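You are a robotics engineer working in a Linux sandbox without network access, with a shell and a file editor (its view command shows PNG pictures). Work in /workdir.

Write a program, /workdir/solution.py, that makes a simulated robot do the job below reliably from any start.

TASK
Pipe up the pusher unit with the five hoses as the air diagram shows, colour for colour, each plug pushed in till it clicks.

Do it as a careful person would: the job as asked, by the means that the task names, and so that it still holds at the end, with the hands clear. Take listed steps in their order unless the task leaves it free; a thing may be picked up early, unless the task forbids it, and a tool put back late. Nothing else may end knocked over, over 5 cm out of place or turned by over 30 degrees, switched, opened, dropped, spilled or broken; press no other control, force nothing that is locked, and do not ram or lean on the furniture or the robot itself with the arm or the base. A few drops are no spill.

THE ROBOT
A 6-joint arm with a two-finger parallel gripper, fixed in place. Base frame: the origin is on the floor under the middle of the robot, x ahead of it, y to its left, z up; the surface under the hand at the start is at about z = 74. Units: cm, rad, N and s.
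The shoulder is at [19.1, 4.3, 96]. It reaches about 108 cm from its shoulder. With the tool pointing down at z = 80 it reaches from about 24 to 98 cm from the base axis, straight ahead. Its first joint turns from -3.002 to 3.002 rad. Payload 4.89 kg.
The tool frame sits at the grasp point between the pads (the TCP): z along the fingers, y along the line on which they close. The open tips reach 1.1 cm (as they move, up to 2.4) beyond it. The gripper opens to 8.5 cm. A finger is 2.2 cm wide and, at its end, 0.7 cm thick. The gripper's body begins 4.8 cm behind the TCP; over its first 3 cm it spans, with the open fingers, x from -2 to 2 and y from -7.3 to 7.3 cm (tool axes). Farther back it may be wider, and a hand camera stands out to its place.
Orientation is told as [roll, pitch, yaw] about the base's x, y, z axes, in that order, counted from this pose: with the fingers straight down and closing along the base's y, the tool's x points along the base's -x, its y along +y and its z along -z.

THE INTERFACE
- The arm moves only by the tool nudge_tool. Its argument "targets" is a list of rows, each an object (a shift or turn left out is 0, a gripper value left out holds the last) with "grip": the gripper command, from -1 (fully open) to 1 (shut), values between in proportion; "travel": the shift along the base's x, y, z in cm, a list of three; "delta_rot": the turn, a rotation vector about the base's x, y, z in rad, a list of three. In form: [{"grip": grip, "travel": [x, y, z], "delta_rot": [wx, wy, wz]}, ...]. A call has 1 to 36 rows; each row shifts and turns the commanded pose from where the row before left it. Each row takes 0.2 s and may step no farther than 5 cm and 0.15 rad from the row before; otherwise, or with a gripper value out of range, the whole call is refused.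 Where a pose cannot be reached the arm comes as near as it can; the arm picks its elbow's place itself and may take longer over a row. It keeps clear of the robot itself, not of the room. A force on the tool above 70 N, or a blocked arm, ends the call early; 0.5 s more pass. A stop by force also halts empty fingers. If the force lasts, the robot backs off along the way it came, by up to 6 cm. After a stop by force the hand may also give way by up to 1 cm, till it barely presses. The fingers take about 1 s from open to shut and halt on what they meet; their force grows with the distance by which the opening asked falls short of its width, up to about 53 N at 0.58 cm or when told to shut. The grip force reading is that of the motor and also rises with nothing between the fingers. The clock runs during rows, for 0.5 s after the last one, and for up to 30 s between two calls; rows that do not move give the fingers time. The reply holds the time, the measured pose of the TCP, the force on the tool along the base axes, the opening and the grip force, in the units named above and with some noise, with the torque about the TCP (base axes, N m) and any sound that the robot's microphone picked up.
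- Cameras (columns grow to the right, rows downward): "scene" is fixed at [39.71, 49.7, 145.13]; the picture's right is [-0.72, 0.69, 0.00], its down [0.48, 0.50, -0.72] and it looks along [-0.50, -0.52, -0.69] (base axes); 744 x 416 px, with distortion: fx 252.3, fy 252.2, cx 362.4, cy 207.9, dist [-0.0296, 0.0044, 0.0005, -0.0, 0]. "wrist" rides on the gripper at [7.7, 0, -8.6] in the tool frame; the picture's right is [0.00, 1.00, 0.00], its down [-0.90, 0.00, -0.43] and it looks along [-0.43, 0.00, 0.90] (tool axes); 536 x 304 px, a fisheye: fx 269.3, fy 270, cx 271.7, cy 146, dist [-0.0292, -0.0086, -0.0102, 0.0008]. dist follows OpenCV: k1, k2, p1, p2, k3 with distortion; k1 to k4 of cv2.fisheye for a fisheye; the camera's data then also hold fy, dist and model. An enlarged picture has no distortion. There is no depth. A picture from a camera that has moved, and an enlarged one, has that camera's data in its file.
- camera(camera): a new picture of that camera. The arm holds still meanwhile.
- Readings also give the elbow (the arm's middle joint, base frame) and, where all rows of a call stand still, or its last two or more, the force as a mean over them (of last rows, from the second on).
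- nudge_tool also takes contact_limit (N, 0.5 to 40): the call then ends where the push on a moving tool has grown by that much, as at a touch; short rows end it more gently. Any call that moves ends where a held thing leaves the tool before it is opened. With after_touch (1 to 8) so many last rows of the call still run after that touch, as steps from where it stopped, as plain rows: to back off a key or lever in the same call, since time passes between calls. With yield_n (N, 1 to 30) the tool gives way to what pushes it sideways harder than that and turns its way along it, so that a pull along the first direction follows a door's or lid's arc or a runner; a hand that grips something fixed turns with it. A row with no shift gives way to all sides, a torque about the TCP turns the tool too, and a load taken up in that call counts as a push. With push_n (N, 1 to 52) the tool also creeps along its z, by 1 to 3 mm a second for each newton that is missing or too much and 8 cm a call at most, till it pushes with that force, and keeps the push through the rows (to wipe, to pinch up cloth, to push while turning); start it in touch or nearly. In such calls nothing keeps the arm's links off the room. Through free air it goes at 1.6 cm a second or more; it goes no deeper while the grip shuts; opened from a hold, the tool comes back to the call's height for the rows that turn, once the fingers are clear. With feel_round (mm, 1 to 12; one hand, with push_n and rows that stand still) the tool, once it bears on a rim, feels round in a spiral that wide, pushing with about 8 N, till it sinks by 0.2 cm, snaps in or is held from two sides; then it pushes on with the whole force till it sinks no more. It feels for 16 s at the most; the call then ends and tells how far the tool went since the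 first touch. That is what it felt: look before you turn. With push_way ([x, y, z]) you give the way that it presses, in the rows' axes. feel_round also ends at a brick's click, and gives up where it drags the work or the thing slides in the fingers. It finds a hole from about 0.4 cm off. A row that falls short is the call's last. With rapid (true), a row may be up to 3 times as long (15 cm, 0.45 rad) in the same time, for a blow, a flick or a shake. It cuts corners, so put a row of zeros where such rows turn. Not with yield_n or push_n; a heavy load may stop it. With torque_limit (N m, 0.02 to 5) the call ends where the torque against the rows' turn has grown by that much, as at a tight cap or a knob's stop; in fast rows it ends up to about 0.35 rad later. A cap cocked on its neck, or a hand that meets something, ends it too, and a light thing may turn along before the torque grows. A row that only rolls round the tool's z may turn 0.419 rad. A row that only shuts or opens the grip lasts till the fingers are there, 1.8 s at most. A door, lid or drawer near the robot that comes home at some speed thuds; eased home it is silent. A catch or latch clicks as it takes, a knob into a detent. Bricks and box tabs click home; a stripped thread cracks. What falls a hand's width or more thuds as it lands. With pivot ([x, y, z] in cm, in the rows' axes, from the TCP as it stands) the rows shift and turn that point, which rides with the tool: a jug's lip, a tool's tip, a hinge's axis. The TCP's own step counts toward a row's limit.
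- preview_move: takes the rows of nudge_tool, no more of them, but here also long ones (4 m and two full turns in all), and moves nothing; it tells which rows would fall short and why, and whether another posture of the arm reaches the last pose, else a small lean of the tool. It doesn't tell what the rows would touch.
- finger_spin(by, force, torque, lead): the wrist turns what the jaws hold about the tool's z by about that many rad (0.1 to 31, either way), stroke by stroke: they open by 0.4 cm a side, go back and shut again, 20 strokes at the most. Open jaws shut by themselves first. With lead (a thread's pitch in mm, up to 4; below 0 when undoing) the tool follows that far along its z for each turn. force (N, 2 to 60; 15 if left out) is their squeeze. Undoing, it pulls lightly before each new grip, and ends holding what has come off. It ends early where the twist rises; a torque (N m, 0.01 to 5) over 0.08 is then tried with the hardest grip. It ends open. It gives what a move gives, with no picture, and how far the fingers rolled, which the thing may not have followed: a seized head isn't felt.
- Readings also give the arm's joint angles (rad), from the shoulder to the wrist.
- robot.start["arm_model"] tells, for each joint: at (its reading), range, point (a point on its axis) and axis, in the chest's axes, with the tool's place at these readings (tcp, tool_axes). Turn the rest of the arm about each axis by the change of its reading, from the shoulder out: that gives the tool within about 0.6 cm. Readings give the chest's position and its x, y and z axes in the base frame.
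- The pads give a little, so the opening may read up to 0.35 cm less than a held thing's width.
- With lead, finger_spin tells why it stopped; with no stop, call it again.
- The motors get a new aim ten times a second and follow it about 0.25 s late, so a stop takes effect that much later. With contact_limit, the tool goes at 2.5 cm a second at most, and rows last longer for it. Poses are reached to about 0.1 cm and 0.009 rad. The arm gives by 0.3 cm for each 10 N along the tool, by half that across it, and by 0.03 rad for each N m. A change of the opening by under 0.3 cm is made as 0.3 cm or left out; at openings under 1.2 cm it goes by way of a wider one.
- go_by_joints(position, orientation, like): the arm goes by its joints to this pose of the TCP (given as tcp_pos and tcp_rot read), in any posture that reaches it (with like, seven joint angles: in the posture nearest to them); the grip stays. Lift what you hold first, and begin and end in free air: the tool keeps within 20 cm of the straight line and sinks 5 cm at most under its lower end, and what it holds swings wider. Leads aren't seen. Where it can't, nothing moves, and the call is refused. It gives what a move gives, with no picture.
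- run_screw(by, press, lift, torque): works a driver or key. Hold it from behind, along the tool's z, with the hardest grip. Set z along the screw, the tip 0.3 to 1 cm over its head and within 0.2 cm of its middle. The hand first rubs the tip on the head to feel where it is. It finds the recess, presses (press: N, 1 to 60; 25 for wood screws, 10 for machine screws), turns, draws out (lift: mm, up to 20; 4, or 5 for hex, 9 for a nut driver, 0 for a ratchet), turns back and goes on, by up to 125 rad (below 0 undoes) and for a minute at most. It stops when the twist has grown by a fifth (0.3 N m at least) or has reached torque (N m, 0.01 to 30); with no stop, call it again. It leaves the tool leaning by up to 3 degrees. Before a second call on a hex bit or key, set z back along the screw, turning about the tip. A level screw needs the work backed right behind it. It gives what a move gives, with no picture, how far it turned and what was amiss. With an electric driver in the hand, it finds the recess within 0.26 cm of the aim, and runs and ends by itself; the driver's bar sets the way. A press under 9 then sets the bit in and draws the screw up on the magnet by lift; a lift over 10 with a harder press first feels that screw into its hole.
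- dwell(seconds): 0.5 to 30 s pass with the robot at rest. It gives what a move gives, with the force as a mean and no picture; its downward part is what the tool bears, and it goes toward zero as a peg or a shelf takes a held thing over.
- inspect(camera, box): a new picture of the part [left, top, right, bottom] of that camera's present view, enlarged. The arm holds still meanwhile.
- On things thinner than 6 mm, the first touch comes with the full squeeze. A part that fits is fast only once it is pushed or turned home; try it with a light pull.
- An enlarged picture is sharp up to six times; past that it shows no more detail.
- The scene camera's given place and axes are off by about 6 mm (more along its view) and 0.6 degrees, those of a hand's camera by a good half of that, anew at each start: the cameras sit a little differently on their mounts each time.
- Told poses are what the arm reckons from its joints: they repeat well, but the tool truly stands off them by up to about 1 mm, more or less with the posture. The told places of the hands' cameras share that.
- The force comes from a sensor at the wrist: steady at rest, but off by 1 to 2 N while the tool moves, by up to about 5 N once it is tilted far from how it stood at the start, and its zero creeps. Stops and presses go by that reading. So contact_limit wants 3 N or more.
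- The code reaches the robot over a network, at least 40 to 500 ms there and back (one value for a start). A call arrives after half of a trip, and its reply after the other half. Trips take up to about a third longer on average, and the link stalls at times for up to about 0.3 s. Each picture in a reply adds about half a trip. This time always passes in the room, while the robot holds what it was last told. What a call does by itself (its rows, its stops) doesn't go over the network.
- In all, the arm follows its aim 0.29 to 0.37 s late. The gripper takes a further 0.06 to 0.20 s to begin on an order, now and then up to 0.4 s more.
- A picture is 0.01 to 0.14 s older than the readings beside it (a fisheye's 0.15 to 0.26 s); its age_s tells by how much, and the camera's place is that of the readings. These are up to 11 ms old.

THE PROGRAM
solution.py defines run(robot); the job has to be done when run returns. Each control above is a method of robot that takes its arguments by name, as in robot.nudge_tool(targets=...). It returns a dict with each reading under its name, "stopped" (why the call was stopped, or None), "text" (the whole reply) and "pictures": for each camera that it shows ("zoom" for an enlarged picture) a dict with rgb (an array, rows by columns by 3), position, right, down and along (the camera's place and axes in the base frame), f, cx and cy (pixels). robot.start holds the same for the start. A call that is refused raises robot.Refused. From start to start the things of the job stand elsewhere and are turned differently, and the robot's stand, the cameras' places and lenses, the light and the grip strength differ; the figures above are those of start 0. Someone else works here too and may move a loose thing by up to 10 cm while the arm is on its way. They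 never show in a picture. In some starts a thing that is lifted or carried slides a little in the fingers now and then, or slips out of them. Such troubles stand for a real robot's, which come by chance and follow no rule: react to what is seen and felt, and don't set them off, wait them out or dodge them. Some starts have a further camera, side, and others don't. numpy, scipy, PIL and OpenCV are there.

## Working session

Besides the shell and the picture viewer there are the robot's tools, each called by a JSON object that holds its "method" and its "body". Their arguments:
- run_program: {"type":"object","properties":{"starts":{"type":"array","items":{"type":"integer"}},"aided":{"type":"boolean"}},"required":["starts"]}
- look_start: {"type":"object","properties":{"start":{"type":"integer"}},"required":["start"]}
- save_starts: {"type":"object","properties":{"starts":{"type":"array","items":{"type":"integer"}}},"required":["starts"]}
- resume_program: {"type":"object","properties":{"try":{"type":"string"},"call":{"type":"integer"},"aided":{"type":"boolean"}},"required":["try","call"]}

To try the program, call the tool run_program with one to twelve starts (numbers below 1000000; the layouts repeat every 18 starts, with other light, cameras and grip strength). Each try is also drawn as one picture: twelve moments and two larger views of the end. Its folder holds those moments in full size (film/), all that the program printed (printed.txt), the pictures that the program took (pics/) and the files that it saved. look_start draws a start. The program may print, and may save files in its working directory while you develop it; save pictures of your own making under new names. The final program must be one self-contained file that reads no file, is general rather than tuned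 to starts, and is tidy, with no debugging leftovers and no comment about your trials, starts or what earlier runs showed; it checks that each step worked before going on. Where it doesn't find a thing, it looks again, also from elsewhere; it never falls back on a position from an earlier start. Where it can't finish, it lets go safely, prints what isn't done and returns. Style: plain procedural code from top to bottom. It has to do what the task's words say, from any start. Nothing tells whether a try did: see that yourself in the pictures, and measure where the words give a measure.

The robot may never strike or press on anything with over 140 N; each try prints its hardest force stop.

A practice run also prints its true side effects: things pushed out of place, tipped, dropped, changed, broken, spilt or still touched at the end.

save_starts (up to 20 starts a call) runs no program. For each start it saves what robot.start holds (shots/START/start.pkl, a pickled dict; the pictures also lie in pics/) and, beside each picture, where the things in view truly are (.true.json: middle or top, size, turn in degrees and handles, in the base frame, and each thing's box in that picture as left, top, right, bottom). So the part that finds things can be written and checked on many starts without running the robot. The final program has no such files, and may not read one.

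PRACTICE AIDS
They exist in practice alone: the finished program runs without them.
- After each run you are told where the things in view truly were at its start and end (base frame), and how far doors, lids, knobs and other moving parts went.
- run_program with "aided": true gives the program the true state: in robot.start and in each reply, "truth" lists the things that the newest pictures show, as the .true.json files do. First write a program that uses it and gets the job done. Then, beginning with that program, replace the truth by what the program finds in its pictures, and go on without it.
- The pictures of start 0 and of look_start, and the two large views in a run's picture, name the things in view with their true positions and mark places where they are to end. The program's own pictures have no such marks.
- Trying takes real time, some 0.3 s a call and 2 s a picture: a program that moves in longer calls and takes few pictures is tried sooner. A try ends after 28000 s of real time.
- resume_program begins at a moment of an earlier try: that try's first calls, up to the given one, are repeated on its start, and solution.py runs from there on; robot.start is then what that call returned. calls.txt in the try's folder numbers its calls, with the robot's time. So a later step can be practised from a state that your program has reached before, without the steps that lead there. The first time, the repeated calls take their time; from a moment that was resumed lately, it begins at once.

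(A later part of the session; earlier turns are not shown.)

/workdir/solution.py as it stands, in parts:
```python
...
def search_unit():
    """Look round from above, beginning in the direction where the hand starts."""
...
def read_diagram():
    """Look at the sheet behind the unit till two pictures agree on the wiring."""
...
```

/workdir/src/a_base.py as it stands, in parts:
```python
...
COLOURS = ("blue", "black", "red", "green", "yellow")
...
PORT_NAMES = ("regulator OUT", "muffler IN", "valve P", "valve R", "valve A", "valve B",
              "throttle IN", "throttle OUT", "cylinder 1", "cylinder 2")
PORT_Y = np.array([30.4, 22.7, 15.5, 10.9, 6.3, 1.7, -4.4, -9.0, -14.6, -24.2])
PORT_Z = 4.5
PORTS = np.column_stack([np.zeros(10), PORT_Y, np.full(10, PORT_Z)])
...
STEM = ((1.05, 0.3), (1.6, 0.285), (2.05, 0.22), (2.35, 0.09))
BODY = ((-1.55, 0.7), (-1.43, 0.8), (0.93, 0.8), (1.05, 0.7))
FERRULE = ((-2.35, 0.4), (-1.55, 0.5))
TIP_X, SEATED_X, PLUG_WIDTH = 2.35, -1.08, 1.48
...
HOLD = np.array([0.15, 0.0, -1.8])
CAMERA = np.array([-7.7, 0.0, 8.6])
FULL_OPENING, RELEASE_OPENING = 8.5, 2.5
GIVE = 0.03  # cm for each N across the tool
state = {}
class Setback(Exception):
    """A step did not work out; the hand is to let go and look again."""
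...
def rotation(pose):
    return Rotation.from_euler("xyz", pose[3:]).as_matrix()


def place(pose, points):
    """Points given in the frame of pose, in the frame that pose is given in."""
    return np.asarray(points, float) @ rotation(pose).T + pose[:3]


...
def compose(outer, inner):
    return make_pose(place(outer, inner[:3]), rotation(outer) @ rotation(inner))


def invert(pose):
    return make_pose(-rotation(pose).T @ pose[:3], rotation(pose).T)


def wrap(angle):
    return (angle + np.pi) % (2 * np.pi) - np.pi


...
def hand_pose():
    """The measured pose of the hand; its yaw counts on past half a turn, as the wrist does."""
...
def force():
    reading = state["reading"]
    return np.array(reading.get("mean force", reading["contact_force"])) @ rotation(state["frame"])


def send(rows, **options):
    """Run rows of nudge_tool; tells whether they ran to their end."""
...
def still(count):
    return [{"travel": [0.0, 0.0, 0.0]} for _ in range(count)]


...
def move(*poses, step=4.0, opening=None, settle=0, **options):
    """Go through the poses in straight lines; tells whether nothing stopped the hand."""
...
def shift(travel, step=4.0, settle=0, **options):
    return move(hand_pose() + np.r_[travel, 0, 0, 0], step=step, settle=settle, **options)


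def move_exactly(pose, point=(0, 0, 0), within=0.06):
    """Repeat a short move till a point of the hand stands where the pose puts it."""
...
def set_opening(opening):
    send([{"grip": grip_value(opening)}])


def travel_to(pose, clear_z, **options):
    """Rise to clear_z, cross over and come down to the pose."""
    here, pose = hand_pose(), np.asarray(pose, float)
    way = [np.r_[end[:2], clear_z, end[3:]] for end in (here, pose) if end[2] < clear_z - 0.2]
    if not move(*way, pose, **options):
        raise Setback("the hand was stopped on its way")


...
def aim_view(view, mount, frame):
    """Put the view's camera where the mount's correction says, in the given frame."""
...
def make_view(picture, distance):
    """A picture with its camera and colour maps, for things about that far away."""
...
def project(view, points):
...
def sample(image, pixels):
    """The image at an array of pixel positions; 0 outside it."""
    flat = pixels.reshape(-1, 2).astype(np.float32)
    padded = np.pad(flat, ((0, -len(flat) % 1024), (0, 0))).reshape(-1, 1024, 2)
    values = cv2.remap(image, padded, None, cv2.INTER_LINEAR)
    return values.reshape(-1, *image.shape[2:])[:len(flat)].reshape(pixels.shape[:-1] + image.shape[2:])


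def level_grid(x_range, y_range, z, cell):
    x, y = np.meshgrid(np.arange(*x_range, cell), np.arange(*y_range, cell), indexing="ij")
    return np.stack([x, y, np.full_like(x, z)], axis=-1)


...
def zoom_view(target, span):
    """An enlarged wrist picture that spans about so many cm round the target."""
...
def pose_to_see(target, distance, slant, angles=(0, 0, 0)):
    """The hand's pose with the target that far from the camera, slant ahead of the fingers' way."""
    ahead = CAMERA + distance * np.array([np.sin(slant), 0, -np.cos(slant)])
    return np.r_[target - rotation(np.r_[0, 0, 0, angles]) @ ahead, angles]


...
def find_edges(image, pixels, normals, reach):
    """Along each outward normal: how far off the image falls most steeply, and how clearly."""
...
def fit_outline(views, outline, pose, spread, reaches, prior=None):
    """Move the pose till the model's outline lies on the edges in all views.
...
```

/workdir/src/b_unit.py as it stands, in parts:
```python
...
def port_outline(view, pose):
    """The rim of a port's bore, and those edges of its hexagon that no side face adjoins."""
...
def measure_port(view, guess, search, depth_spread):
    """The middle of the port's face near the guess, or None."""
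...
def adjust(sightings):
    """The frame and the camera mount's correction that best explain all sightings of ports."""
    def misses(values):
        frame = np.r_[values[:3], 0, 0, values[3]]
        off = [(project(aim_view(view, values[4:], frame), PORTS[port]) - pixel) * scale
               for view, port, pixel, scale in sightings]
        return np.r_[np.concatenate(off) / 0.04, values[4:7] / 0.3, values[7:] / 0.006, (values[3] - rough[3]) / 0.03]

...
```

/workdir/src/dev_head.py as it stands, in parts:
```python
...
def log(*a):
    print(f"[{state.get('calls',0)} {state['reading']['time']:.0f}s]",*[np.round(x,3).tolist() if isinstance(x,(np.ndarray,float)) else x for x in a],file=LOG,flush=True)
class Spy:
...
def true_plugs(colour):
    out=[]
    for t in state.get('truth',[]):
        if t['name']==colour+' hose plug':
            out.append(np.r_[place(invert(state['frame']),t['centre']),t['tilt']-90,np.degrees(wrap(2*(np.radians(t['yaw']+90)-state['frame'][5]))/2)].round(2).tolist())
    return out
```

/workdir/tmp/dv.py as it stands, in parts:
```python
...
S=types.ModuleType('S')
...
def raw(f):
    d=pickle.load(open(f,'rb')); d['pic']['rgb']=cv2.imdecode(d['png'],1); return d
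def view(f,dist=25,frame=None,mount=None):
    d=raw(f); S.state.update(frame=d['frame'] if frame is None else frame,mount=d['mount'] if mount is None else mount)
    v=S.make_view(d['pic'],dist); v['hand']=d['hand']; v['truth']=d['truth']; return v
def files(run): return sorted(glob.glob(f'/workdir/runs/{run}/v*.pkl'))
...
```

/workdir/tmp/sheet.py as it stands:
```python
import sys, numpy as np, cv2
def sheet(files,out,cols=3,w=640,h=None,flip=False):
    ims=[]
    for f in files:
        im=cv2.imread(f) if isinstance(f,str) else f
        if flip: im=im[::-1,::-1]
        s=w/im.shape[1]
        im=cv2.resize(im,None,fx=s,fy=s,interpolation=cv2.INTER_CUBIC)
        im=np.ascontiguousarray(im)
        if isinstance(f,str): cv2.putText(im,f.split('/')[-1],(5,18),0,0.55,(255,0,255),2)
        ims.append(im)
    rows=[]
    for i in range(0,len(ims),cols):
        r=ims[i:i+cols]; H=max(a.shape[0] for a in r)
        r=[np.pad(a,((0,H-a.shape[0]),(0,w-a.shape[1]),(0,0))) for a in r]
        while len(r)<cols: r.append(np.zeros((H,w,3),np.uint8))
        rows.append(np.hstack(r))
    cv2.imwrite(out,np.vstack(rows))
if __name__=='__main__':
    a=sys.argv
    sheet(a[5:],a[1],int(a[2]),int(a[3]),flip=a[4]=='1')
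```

```bash
cd /workdir; sed -i 's/^PORT_Y = .*/PORT_Y = np.array([29.7, 22.2, 15.2, 10.7, 6.2, 1.7, -4.3, -8.8, -14.3, -23.8])/' src/a_base.py; sed -i 's#values\[4:7\] / 0.3#values[4:7] / [0.3, 0.3, 0.6]#' src/b_unit.py; cat > tmp/ba.py <<'E'
from dv import *
from scipy.optimize import least_squares
def calib(run,n=8,verbose=False):
    fs=files(run); last=raw(fs[n+1]); fr,mo=last['frame'],last['mount']
    sg=[]
    for f in fs[1:n+1]:
        v=view(f,25,fr,mo)
        for k in range(10):
            px=S.project(v,S.PORTS[k])
            if px.min()<30 or px.max()>506: continue
            s=S.measure_port(v,S.PORTS[k],1.0,0.5)
            if s is None: continue
            sg.append((v,k,S.project(v,s),np.linalg.norm(s-v['position'])/v['f'][0]))
    S.adjust(sg); S.adjust(sg); m=S.adjust(sg)
    print(run,len(sg),'miss %.3f'%m,S.state['frame'],S.state['mount'])
    return sg
if __name__=='__main__':
  for run in sys.argv[1:]:
    sg=calib(run); fr,mo=S.state['frame'],S.state['mount']
    def mis(x):
        frame=np.r_[x[:3],0,0,x[3]]; P=S.PORTS.copy(); P[:,1]+=x[10:20]
        off=[((S.project(S.aim_view(v,x[4:10],frame),P[k])-v['centre'])*(1+x[20])+v['centre']-px)*sc for v,k,px,sc in sg]
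        return np.r_[np.concatenate(off)/0.01,x[4:7]/0.6,x[7:10]/0.006,x[10:20]/0.05,x[20]/0.02]
    r=least_squares(mis,np.r_[fr[[0,1,2,5]],mo,np.zeros(11)],x_scale='jac')
    print(r.x[:10],'\n',r.x[10:20],r.x[20],'\nrms',0.01*r.fun[:2*len(sg)].std(),'sd',np.sqrt(np.diag(np.linalg.inv(r.jac.T@r.jac)))[[0,1,2,4,5,6,20]])
    R=[]
    for v,k,px,sc in sg:
        S.aim_view(v,mo,fr); pose=np.r_[S.PORTS[k],0,0,0]
        _,pts,nrm=S.port_outline(v,pose)[0]; pix=S.project(v,S.place(pose,pts)); pix+=px-S.project(v,pose[:3])
        o,c=S.find_edges(v['maps']['yellow'],pix,nrm,3)
        R.append([np.median(o[:36])*sc,np.median(o[36:])*sc])
    print('ring/hex outward offsets',np.mean(R,0),np.std(R,0))
E
cd tmp; python3 ba.py 007_start8 007_start10
```

```text
007_start8 22 miss 0.009 [ 54.841 -40.727  74.024   0.      0.     -0.783] [-0.202 -0.256  0.862  0.     0.006  0.004]
[ 54.845 -40.722  74.009  -0.783  -0.26   -0.277   1.086  -0.      0.009   0.005] 
 [ 0.014 -0.007 -0.015 -0.008  0.003 -0.016  0.     0.011  0.007  0.012] -0.008136138658482325 
rms 0.01071473193769078 sd [0.013 0.013 0.022 0.019 0.024 0.154 0.006]
ring/hex outward offsets [ 0.003 -0.004] [0.003 0.021]
007_start10 22 miss 0.008 [ 71.242 -43.986  74.107   0.      0.     -0.723] [ 0.141  0.174  0.041  0.002  0.    -0.001]
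[ 71.25  -43.988  74.125  -0.723   0.149   0.218  -0.036   0.003  -0.     -0.001] 
 [-0.005  0.002  0.008  0.003 -0.009 -0.01  -0.008  0.017  0.008 -0.005] 0.002621258658946199 
rms 0.009764569341593256 sd [0.012 0.013 0.022 0.02  0.023 0.106 0.004]
ring/hex outward offsets [ 0.007 -0.011] [0.004 0.019]
```

```bash
cd /workdir/src; sed -i 's/^HOLD = .*/HOLD = np.array([0.45, 0.0, -1.8])/' a_base.py; cat > c_plugs.py <<'E'

# ---------------------------------------------------------------- seeing plugs and hoses

def lathe(profile, sides):
    angles = (np.arange(sides) + 0.5) * 2 * np.pi / sides
    return np.array([(x, r * np.cos(a), r * np.sin(a)) for x, r in profile for a in angles])


def flat_points(xs, ys):
    return np.array([(x, y, 0.0) for x in xs for y in ys])


def plug_outline(colour, held=False):
    """The outline function of a plug of that colour: the visible rims of stem, body and ferrule."""
    parts = ((lathe(STEM, 16), "yellow"), (lathe(BODY, 8), colour), (lathe(FERRULE, 16), "yellow"))

    def outline(view, pose):
        eye = place(invert(pose), view["position"])
        hulls, rims = [], []
        for corners, _ in parts:
            pixels = project(view, place(pose, corners)).astype(np.float32)
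            order = cv2.convexHull(pixels, returnPoints=False).ravel()
            ring = np.r_[order, order[0]]
            lengths = np.r_[0, np.cumsum(np.linalg.norm(np.diff(pixels[ring], axis=0), axis=1))]
            stops = (np.arange(48) + 0.5) / 48 * lengths[-1]
            edge = np.searchsorted(lengths, stops) - 1
            share = ((stops - lengths[edge]) / np.diff(lengths)[edge])[:, None]
            along = pixels[ring[edge + 1]] - pixels[ring[edge]]
            normals = np.column_stack([along[:, 1], -along[:, 0]]) / np.linalg.norm(along, axis=1, keepdims=True)
            hulls.append(pixels[order])
            rims.append((corners[ring[edge]] * (1 - share) + corners[ring[edge + 1]] * share, normals))
        nearness = np.argsort(np.argsort([abs(eye[0] - x) for x in (1.7, -0.25, -1.95)]))
        result = []
        for k, (points, normals) in enumerate(rims):
            keep = np.ones(len(points), bool)
            pixels = project(view, place(pose, points))
            for other, hull in enumerate(hulls):
                if other != k and (nearness[other] < nearness[k] or colour == "yellow"):
                    keep &= [cv2.pointPolygonTest(hull, (float(u), float(v)), True) < -2 for u, v in pixels]
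            if k == 2 and (colour == "yellow" or eye[0] < FERRULE[0][0]):
                keep &= (points[:, 0] > FERRULE[0][0] + 0.03)
            if k == 1 and held:
                keep &= np.abs(points @ rotation(np.r_[0, 0, 0, pose[3], 0, 0]).T)[:, 1] < 0.6
            if keep.any():
                result.append((parts[k][1], points[keep], normals[keep]))
        return result

    return outline


def plug_scores(views, colour, poses):
    """How well a plug of that colour at each pose matches the views, from 0 to about 1."""
    turns = Rotation.from_euler("xyz", poses[:, 3:]).as_matrix()

    def mean(name, xs, ys):
        points = np.einsum("nij,pj->npi", turns, flat_points(xs, ys)) + poses[:, None, :3]
        return np.mean([sample(view["soft"][name], project(view, points)).mean(1) for view in views], axis=0)

    for view in views:
        view.setdefault("soft", {})
        for name in {colour, "yellow"} - set(view["soft"]):
            px_per_cm = view["f"][0] / np.linalg.norm(poses[0, :3] - view["position"])
            view["soft"][name] = cv2.GaussianBlur(np.minimum(view["maps"][name], 1), (0, 0), 0.09 * px_per_cm)
    body = mean(colour, (-1.25, -0.25, 0.75), (-0.55, 0, 0.55)) - mean(colour, (-1.1, -0.25, 0.6), (-1.2, 1.2))
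    stem = mean("yellow", (1.5, 1.8, 2.05), (0,)) - mean("yellow", (1.7, 2.1), (-0.65, 0.65))
    ferrule = mean("yellow", (-1.85, -2.1), (-0.15, 0.15)) - mean("yellow", (-2.1,), (-0.85, 0.85))
    tube = mean(colour, (-2.8, -3.3), (0,)) - mean(colour, (2.8, 3.3), (0,))
    brass = np.maximum(stem, 0) + np.maximum(ferrule, 0)
    return np.sqrt(np.maximum(body, 0) * np.maximum(0.35 * brass + 0.3 * tube, 0)) * np.minimum(brass / 0.5, 1)


def polish(views, colour, pose, spread):
    """Climb to the best score near the pose; gives the pose and its score."""
    scatter = np.random.default_rng(0).normal(size=(8, 150, 6))
    for k, offsets in enumerate(scatter):
        poses = np.vstack([pose, pose + offsets * spread * 0.75 ** k])
        scores = plug_scores(views, colour, poses)
        pose = poses[scores.argmax()]
    return pose, float(scores.max())


def thick_places(view, colour, points):
    """How much of a plug's width round each point has the colour."""
    px_per_cm = view["f"][0] / np.linalg.norm(points.reshape(-1, 3).mean(0) - view["position"])
    thick = cv2.GaussianBlur(np.minimum(view["maps"][colour], 1), (0, 0), 0.4 * px_per_cm)
    return sample(thick, project(view, points))


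def turned_copies(points, pitches):
    angles = np.array([(0, pitch, yaw) for pitch in pitches for yaw in np.arange(-12, 12) * np.pi / 12])
    return np.hstack([np.repeat(points, len(angles), axis=0), np.tile(angles, (len(points), 1))])


def plugs_in(view, colour):
    """Loose plugs of that colour in a view from above, as (score, pose, camera's place)."""
    x, y = view["position"][:2]
    grid = level_grid((x - 22, -0.6), (y - 30, y + 30), PLUG_WIDTH / 2, 0.3).reshape(-1, 3)
    thick = thick_places(view, colour, grid)
    best = np.argsort(-thick)[:2500]
    seeds = grid[best[thick[best] > 0.5]]
    if not len(seeds):
        return []
    poses = turned_copies(seeds, (0.0,))
    scores = plug_scores([view], colour, poses)
    found = []
    while scores.max() > 0.3 and len(found) < 4:
        pose, score = polish([view], colour, poses[scores.argmax()], [0.2, 0.2, 0, 0, 0.15, 0.15])
        scores[np.linalg.norm(poses[:, :2] - poses[scores.argmax(), :2], axis=1) < 2.5] = 0
        found.append((score, pose, view["position"]))
    return found


def survey(spots):
    """Views of the bench from above, centred on the given (x, y) places."""
    views = []
    for x, y in spots:
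        target = np.array([x, y, 0.0])
        travel_to(pose_to_see(target, 46, 0.3, (0, 0.1, 0)), 16, settle=2, opening=FULL_OPENING)
        views.append(zoom_view(target, 40))
    return views


def loose_plugs(views, colour):
    """The likeliest loose plugs of that colour in the views, best first."""
    plugs = []
    for score, pose, eye in sorted((plug for view in views for plug in plugs_in(view, colour)), key=lambda p: -p[0]):
        if score > 0.45 and all(np.linalg.norm(pose[:2] - other["pose"][:2]) > 3.5 for other in plugs):
            plugs.append({"colour": colour, "score": score, "pose": pose, "eye": eye})
    return plugs


def hose_cover(view, points):
    """Whether each point looks covered by some hose or plug."""
    pixels = project(view, points)
    return np.any([sample(view["maps"][colour], pixels) > (0.95 if colour == "black" else 0.6)
                   for colour in COLOURS], axis=0)


def clutter(view, pose):
    """The share of the fingers' room beside a plug that hoses take up, on the worse side."""
    level = np.r_[pose[:3], 0, pose[4:]]
    return max(hose_cover(view, place(level, flat_points(np.arange(-1.6, 0.8, 0.2), side * np.arange(1.15, 1.9, 0.15)))).mean()
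               for side in (-1, 1))


def locate_plug(views, plug):
    """A plug's pose from two close views, searched for along the ray on which it was first seen."""
    colour, rough = plug["colour"], plug["pose"][:3]
    ray = (rough - plug["eye"]) / (rough - plug["eye"])[2]
    grid = level_grid((-3, 3.1), (-3, 3.1), 0, 0.3).reshape(-1, 3)
    points = np.concatenate([rough + grid + ray * rise for rise in np.arange(-9, 5.1, 0.5)])
    thick = np.min([thick_places(view, colour, points) for view in views], axis=0)
    poses = turned_copies(points[np.argsort(-thick)[:400]], (-0.3, 0, 0.35, 0.7))
    poses = poses[np.abs(wrap(poses[:, 5] - plug["pose"][5])) < 0.8]
    scores = plug_scores(views, colour, poses)
    pose, score = max((polish(views, colour, poses[k], [0.2, 0.2, 0.5, 0, 0.2, 0.15]) for k in np.argsort(-scores)[:12:4]),
                      key=lambda result: result[1])
    if score < 0.45:
        return None
    pose, share = fit_plug(views, colour, pose, [0.5, 0.5, 0.8, 0.2, 0.3, 0.2], (0.3, 0.15, 0.08, 0.05))
    return pose if share > 0.35 else None


def fit_plug(views, colour, pose, spread, reaches, held=False):
    """The best outline fit over the rolls that the octagon can have."""
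    fits = [fit_outline(views, plug_outline(colour, held), pose + [0, 0, 0, roll, 0, 0], spread, reaches)
            for roll in (0, -0.26, 0.26)]
    return max(fits, key=lambda fit: fit[1])


def look_closely(plug):
    """Measure a plug from two sides; gives its pose and the views."""
    target, views = plug["pose"][:3], []
    for side in (4.5, -4.5):
        travel_to(pose_to_see(target, 25, 0.22) + [0, side, 0, 0, 0, 0], 14, settle=2, opening=FULL_OPENING)
        views.append(zoom_view(target, 12))
    pose = locate_plug(views, plug)
    if pose is None:
        raise Setback(f"the {plug['colour']} plug is not where it was seen")
    return pose, views


def held_plug(colour, expected):
    """Where the plug lies in the hand, from a picture through the fingers."""
    view = zoom_view(place(hand_pose(), expected[:3] + [0.6, 0, 0]), 4.6)
    to_hand = invert(view["hand"])
    seen = dict(view, position=place(to_hand, view["position"]), axes=rotation(to_hand) @ view["axes"])
    spread = [0.5, 0.1, 0.15, 0.2, 0.1, 0.01]
    pose, share = fit_plug([seen], colour, expected, spread, (0.3, 0.15, 0.08, 0.04), held=True)
    if share < 0.6:
        starts = [expected + [x, 0, z, 0, pitch, 0] for x, z, pitch in
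                  ((-0.5, 0, 0), (0.5, 0, 0), (0, 0, 0.3), (0, 0, -0.3), (-1, 0, 0), (1, 0, 0), (0, -0.4, 0))]
        pose, share = max([(pose, share)] + [fit_plug([seen], colour, start, spread, (0.3, 0.15, 0.08, 0.04), held=True)
                                             for start in starts], key=lambda fit: fit[1])
    log("held", pose, share, "expected", expected)  # DEV
    if share < 0.35:
        raise Setback(f"the {colour} plug does not lie properly in the fingers")
    pose[3] = 0
    return pose, view

E
cat > d_act.py <<'E'

# ---------------------------------------------------------------- picking up

def hand_points(opening):
    """Points on the outside of the fingers, their linkage and the camera, in the hand's frame."""
    half = opening / 2
    corners = np.array([(1.1, half + 0.7, -2.4), (1.1, half + 1.4, 0.0), (1.4, half + 3.1, 2.2),
                        (1.4, half + 3.2, 3.2), (2.0, 6.5, 6.5), (3.8, 6.5, 8.0)])
    side = np.concatenate([np.linspace(a, b, 5) for a, b in zip(corners, corners[1:])])
    camera = [CAMERA + (-2, y, -1.5) for y in (-2, 2)]
    return np.vstack([side * (x, y, 1) for x in (-1, 0, 1) for y in (-1, 1)] + camera)


def room_for_hand(pose, opening):
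    """The hand's distance from the unit and from the plugs that are home, on its way down to the pose."""
    boxes = [((-0.1, -35, -1), (8, 35, 5.4)), ((0.3, -35, 0), (8, 35, 7.6)), ((1.5, -35, 0), (8, 35, 9.7))]
    boxes += [((-4.5, PORT_Y[port] - 0.8, 3.7), (0, PORT_Y[port] + 0.8, 5.3)) for port in state["home"]]
    points = np.concatenate([place(pose, hand_points(opening) + [0, 0, rise]) for rise in (0, 1.5, 3, 4.5)])
    return min(np.max(np.maximum(low - points, points - high), axis=1).min() for low, high in np.array(boxes))


def wrist_yaw(yaw, position):
    """Of the yaws a whole turn apart, the nearest to this one that the wrist reaches there."""
    base = place(state["frame"], position)
    middle = np.arctan2(base[1], base[0]) - np.arcsin(10 / max(np.hypot(*base[:2]), 20)) - state["frame"][5]
    if abs(yaw - middle) > 3.15:
        yaw = middle + wrap(yaw - middle)
    return np.clip(yaw, middle - 2.95, middle + 2.95)


def grasp_for(pose, tips_z=0.2):
    """The hand's pose for a plug, leaning aside no more than the unit demands; None if there is no room.

    Over the bench the fingertips stay tips_z above it.
    """
    pitch = np.clip(pose[4], -0.35, 0.7)
    for lean in (0, 0.1, -0.1, 0.2, -0.2, 0.3, -0.3, 0.4, -0.4):
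        angles = np.r_[lean, pitch, wrist_yaw(pose[5], pose[:3])]
        up = rotation(np.r_[0, 0, 0, angles])
        hand = np.r_[pose[:3] - up @ HOLD, angles]
        if pose[2] > 0.4:
            lowest = place(hand, hand_points(GRASP_OPENING))[:, 2].min()
            hand[:3] += up[:, 2] * np.clip(tips_z - lowest, 0, 0.55)
        if room_for_hand(hand, GRASP_OPENING) > 0.25:
            return hand
    return None


def above(pose, height):
    return np.r_[place(pose, [0, 0, height]), pose[3:]]


def come_down(hand):
    """Lower the open fingers to the pose; gives by how much they stayed short of it."""
    move_exactly(above(hand, 1.6), within=0.1)
    if not move(hand, step=0.3, contact_limit=5):
        move(above(hand_pose(), 0.12))
    return place(invert(hand), hand_pose()[:3])[2]


def pick_up(plug, side):
    """Grip the plug's body and lift it; gives its pose in the hand.

    side is +1 where the hose is to leave the port toward the left and -1 toward the right.
    """
    colour = plug["colour"]
    pose, views = look_closely(plug)
    pose[5] = side * np.pi / 2 + wrap(pose[5] - side * np.pi / 2)
    crowded = min(clutter(view, pose) for view in views) > 0.06
    log("close", colour, pose, "clutter", [round(clutter(view, pose), 2) for view in views], true_plugs(colour))  # DEV
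    hand = grasp_for(pose)
    if hand is None:
        raise Setback(f"there is no room for the hand at the {colour} plug")
    travel_to(above(hand, 6), 14, opening=4.0, settle=2)
    view = zoom_view(pose[:3], 8)
    checked, share = fit_outline(views + [view], plug_outline(colour), pose, [0.3, 0.3, 0.3, 0.2, 0.1, 0.1], (0.25, 0.1, 0.05))
    log("third", checked, share, plug_scores([view], colour, pose[None]))  # DEV
    if plug_scores([view], colour, pose[None])[0] < 0.4:
        raise Setback(f"the {colour} plug has been moved")
    hand = grasp_for(checked, 0.65 if crowded else 0.2)
    if hand is None:
        raise Setback(f"there is no room for the hand at the {colour} plug")
    set_opening(GRASP_OPENING)
    short = come_down(hand)
    expected = compose(invert(hand_pose()), checked)
    log("grasp", hand, "short", short, "expected", expected)  # DEV
    if expected[2] < -2.45 or short > 0.8:
        raise Setback(f"the fingers do not get down beside the {colour} plug")
    set_opening(0)
    log("width", state["reading"]["width"])  # DEV
    check_grip(colour)
    move(above(hand_pose(), 2.5), step=1.5, settle=2)
    check_grip(colour)
    return held_plug(colour, expected * [1, 0, 1, 0, 1, 0])[0]


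def check_grip(colour):
    if not PLUG_WIDTH - 0.25 < state["reading"]["width"] < PLUG_WIDTH + 0.25:
        raise Setback(f"the fingers do not hold the {colour} plug")


# ---------------------------------------------------------------- plugging in

def hand_for(plug_pose, hold):
    """The hand's pose that brings the held plug to this pose."""
    hand = compose(np.asarray(plug_pose, float), invert(hold))
    hand[5] = plug_pose[5] + wrap(hand[5] - plug_pose[5])
    return hand


def carry(colour, port, hold, first):
    """Bring the plug to just in front of its port, low, so that the hose trails on the bench."""
    hand = hand_pose()
    x, y, z, _, _, yaw = compose(hand, hold)
    yaw = hand[5] + wrap(yaw - hand[5])
    height = CARRY_Z if state["home"] else PORT_Z + 0.3
    front = np.array([WAIT_X, PORT_Y[port], height, 0, 0, 0])
    way = [[min(x, WAIT_X - 1), y, height, 0, 0, yaw]]
    if first:
        trailing = np.clip(yaw, -np.pi / 2, np.pi / 2)
        way += [front + [-1, -4 * np.sin(trailing), 0, 0, 0, trailing], front]
    else:
        way += [front + [-3, 0, 0, 0, 0, 0.15 * yaw], front]
    for pose in way + [front * [1, 1, 0, 1, 1, 1] + [0, 0, PORT_Z, 0, 0, 0]]:
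        if not move(hand_for(pose, hold), step=2.0):
            raise Setback(f"the {colour} hose was stopped on its way")
        check_grip(colour)


def push_home(face, hold):
    """Push the plug into the port in short steps, giving way sideways; tells whether it clicked."""
    def depth():
        return place(compose(hand_pose(), hold), [TIP_X, 0, 0])[0] - face[0]

    send(still(3))
    rest, state["heard"] = force(), ""
    for _ in range(30):
        load = force() - rest
        log("   push %.2f" % depth(), load.round(1), (place(compose(hand_pose(), hold), [TIP_X, 0, 0]) - face).round(2))  # DEV
        clicked = depth() > 0.8 and any(word in state["heard"] for word in ("snap", "click"))
        if clicked or -load[0] > (60 if depth() > 0.6 else 25):
            break
        aside = np.clip(load[1:] * (np.abs(load[1:]) > 1.5) * 0.015, -0.12, 0.12)
        if not shift(np.r_[0.2, aside]):
            break
    for _ in range(4):
        load = force() - rest
        if np.linalg.norm(load) < 4:
            break
        shift(load * [0.8 * GIVE, 0.5 * GIVE, 0.5 * GIVE])
    log("   eased %.2f" % depth(), (force() - rest).round(1))  # DEV
    return depth() > 0.8 and any(word in state["heard"] for word in ("snap", "click"))


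def plug_in(colour, port, hold):
    """Line the plug up with the port by sight and push it home."""
    for dy, dz in ((0, 0), (0, 0), (0, 0.2), (0, -0.2), (0.2, 0), (-0.2, 0)):
        move(hand_for([WAIT_X, PORT_Y[port], PORT_Z, 0, 0, 0], hold), step=1.0, settle=2)
        check_grip(colour)
        hold, _ = held_plug(colour, hold)
        seen = measure_port(zoom_view(PORTS[port], 5), PORTS[port], 0.6, 0.08)
        log("port", port, None if seen is None else seen - PORTS[port])  # DEV
        face = (PORTS[port] if seen is None else seen) + [0, dy, dz]
        start = hand_for(np.r_[face - [TIP_X + 0.3, 0, 0], 0, 0, 0], hold)
        move_exactly(start, place(hold, [TIP_X, 0, 0]))
        if push_home(face, hold):
            state["home"][port] = colour
            set_opening(RELEASE_OPENING)
            shift([-0.4, 0, 7], step=2.0)
            return
        shift([-2.0, 0, 0], step=0.5)
    raise Setback(f"the {colour} plug does not go into {PORT_NAMES[port]}")


def let_go():
    """Lay down whatever the hand holds, clear of the unit, and rise."""
    hand = hand_pose()
    if state["reading"]["grasp_force"] > 10 and state["reading"]["width"] > 0.3:
        if hand[2] > 4:
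            move(np.r_[np.clip(hand[0], -18, -9), hand[1], max(hand[2], CARRY_Z + 1.8), 0, 0, hand[5]], step=2.0)
        hand = hand_pose()
        move(np.r_[hand[:2], min(hand[2], 2.7), hand[3:]], step=0.5, contact_limit=5)
    if state["reading"]["width"] < RELEASE_OPENING - 0.3:
        set_opening(RELEASE_OPENING)
    hand = hand_pose()
    if hand[2] < 12:
        move(above(hand, 12 - hand[2]), step=2.0)

E
cat > e_main.py <<'E'

# ---------------------------------------------------------------- the job

def ports_of(colour):
    """The colour's two ports, the left one first."""
    return [port for port, wired in enumerate(state["wiring"]) if wired == colour]


def free_ports(colour):
    return [port for port in ports_of(colour) if port not in state["home"]]


def nearest_view(views, point):
    return min(views, key=lambda view: abs(view["position"][1] - point[1]))


def lies_on_top(views, plugs):
    """Whether the tube shows unbroken from one plug to the other."""
    cell, corner = 0.15, np.array([-45, -60])
    grid = level_grid((corner[0], 0), (corner[1], 60), 0.4, cell)
    which = np.argmin([np.abs(grid[..., 1] - view["position"][1]) for view in views], axis=0)
    layers = [sample(view["maps"][plugs[0]["colour"]], project(view, grid)) for view in views]
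    labels = cv2.connectedComponents((np.choose(which, layers) > 0.5).astype(np.uint8))[1]
    met = []
    for plug in plugs:
        behind = place(plug["pose"], flat_points((-2.8, -3.2), (-0.2, 0, 0.2)))[:, :2]
        i, j = np.clip(((behind - corner) / cell).round().astype(int), 0, np.array(labels.shape) - 1).T
        met.append(set(labels[i, j]) - {0})
    return len(met) == 2 and bool(met[0] & met[1])


def choose_first_plug(views, colours):
    """Of the loose hoses, the plug that is best to begin with: uncovered, in the clear, near the unit."""
    choices = []
    for colour in colours:
        plugs = loose_plugs(views, colour)[:2]
        covered = bool(plugs) and not lies_on_top(views, plugs)
        for plug in plugs:
            pose = plug["pose"]
            hand = grasp_for(pose * [1, 1, 1, 1, 0, 1])
            cost = (8 * clutter(nearest_view(views, pose), pose) + 2 * covered + 4 * (0.9 - min(plug["score"], 0.9))
                    + (20 if hand is None else 12 * abs(hand[3]) ** 1.5)
                    - 0.1 * np.mean([other["pose"][0] for other in plugs])
                    + 3 * sum(np.linalg.norm(pose[:2] - spot) < 3 for spot in state["failed"]))
            log("  option", colour, pose.round(2), round(plug["score"], 2), covered, round(cost, 2))  # DEV
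            choices.append((cost, plug))
    return min(choices, key=lambda choice: choice[0])[1] if choices else None


def next_plug():
    """The plug to fit next, its port, and the side toward which it points on its way there."""
    begun = [colour for colour in COLOURS if len(free_ports(colour)) == 1]
    if begun:
        left, right = ports_of(begun[0])
        port = free_ports(begun[0])[0]
        side, seated = (1, right) if port == left else (-1, left)
        for x, y in ((-22, 14 * side), (-22, -14 * side), (-36, 0), (-16, 30 * side)):
            plugs = [plug for plug in loose_plugs(survey([(x, PORT_Y[seated] + y)]), begun[0])
                     if np.linalg.norm(plug["pose"][:2] - PORTS[seated, :2]) < 41]
            log("  free end", [(p["pose"].round(2).tolist(), round(p["score"], 2)) for p in plugs], true_plugs(begun[0]))  # DEV
            if plugs:
                return plugs[0], port, side
        raise Setback(f"the free end of the {begun[0]} hose was not found")
    colours = [colour for colour in COLOURS if free_ports(colour)]
    for spots in (((-19, 33), (-19, 0), (-19, -33)), ((-27, -48), (-30, -16), (-30, 16), (-27, 48))):
        plug = choose_first_plug(survey(spots), colours)
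        if plug:
            side = 1 if np.sin(plug["pose"][5]) > 0 else -1
            return plug, ports_of(plug["colour"])[side < 0], side
    raise Setback("no plug was found of: " + ", ".join(colours))


def fit_next_plug():
    plug, port, side = next_plug()
    colour = plug["colour"]
    log("NEXT", colour, "port", port, "side", side)  # DEV
    try:
        hold = pick_up(plug, side)
        carry(colour, port, hold, first=len(free_ports(colour)) == 2)
        plug_in(colour, port, hold)
    except Setback:
        state["failed"].append(plug["pose"][:2])
        raise


def run(robot):
    robot = Spy(robot)  # DEV
    state.update(robot=robot, reading=robot.start, frame=np.zeros(6), mount=np.zeros(6), heard="", home={}, failed=[])
    lens, to_hand = make_view(robot.start["pictures"]["wrist"], 40), invert(hand_pose())
    state["lens"] = dict(lens, position=place(to_hand, lens["position"]), axes=rotation(to_hand) @ lens["axes"])
    try:
        search_unit()
        state["wiring"] = read_diagram()
    except Setback as setback:
        print("Not done, no hose is fitted:", setback)
        return
    log("frame", state["frame"], state["mount"], state["wiring"])  # DEV
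    setbacks = 0
    while len(state["home"]) < 10 and setbacks < 6:
        try:
            fit_next_plug()
        except Setback as setback:
            log("SETBACK", setback)  # DEV
            setbacks += 1
            let_go()
    survey(((-12, 15), (-12, -15)))
    log("END", len(state["home"]), "setbacks", setbacks)  # DEV
E
sed -i 's/^FULL_OPENING, RELEASE_OPENING = .*/FULL_OPENING, GRASP_OPENING, RELEASE_OPENING = 8.5, 2.2, 2.5\nCARRY_Z, WAIT_X = 6.6, -4.0  # a carried plug clears those that are home, and waits in front of its port/' a_base.py
cd ..; cat > build.sh <<'E'
#!/bin/bash
cd /workdir/src
if [ "$1" = final ]; then cat [a-e]_*.py | grep -v '# DEV$' > ../solution.py
else (cat [a-e]_*.py; cat dev_head.py; echo; echo 'def _quiet(): pass') > ../solution.py; fi
python3 -m pyflakes ../solution.py 2>/dev/null; python3 -m py_compile ../solution.py && wc -l ../solution.py
E
chmod +x build.sh; ./build.sh
cat > tmp/t_s.py <<'E'
from dv import *
import time
S.log=lambda *a:None
fs=files('007_start10'); v=view(fs[-2],46)
for c in S.COLOURS:
    t=time.time(); print(c,[(p['pose'],round(p['score'],2)) for p in S.loose_plugs([v],c)],round(time.time()-t,1))
E
cd tmp; python3 t_s.py
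```

```text
983 ../solution.py
blue [(array([-8.116,  2.692,  0.74 ,  0.   ,  0.08 , -1.659]), 0.87), (array([-7.515,  6.531,  0.74 ,  0.   ,  0.123,  1.231]), 0.54)] 0.0
black [(array([-24.946,  15.724,   0.74 ,   0.   ,   0.532,  -1.972]), 0.82), (array([ -4.225, -10.647,   0.74 ,   0.   ,  -0.096,   2.634]), 0.61), (array([-6.122,  5.199,  0.74 ,  0.   ,  0.254, -2.863]), 0.55), (array([-23.504,  19.565,   0.74 ,   0.   ,  -0.077,   1.324]), 0.49)] 0.1
red [(array([-6.793, 25.369,  0.74 ,  0.   ,  0.111,  1.586]), 0.92), (array([-6.771, 21.704,  0.74 ,  0.   , -0.209, -1.68 ]), 0.58)] 0.0
green [(array([-17.207,   2.094,   0.74 ,   0.   ,   0.071,   1.663]), 0.9), (array([-16.562,  -1.669,   0.74 ,   0.   ,   0.366,  -1.216]), 0.53)] 0.0
yellow [(array([-22.491,  -8.799,   0.74 ,   0.   ,  -0.035,   1.752]), 0.94), (array([-20.233, -22.017,   0.74 ,   0.   ,  -0.266,  -1.53 ]), 0.71), (array([-21.033, -15.786,   0.74 ,   0.   ,  -0.235,  -1.276]), 0.63)] 0.1
```

```bash
cd /workdir; ls; wc -l src/*.py; cat build.sh
```

```text
__pycache__
build.sh
pics
runs
shots
solution.py
src
start0
tmp
  302 src/a_base.py
  160 src/b_unit.py
  200 src/c_plugs.py
  188 src/d_act.py
   24 src/dev_head.py
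  107 src/e_main.py
   13 src/t1.py
  994 total
#!/bin/bash
cd /workdir/src
if [ "$1" = final ]; then cat [a-e]_*.py | grep -v '# DEV$' > ../solution.py
else (cat [a-e]_*.py; cat dev_head.py; echo; echo 'def _quiet(): pass') > ../solution.py; fi
python3 -m pyflakes ../solution.py 2>/dev/null; python3 -m py_compile ../solution.py && wc -l ../solution.py
```

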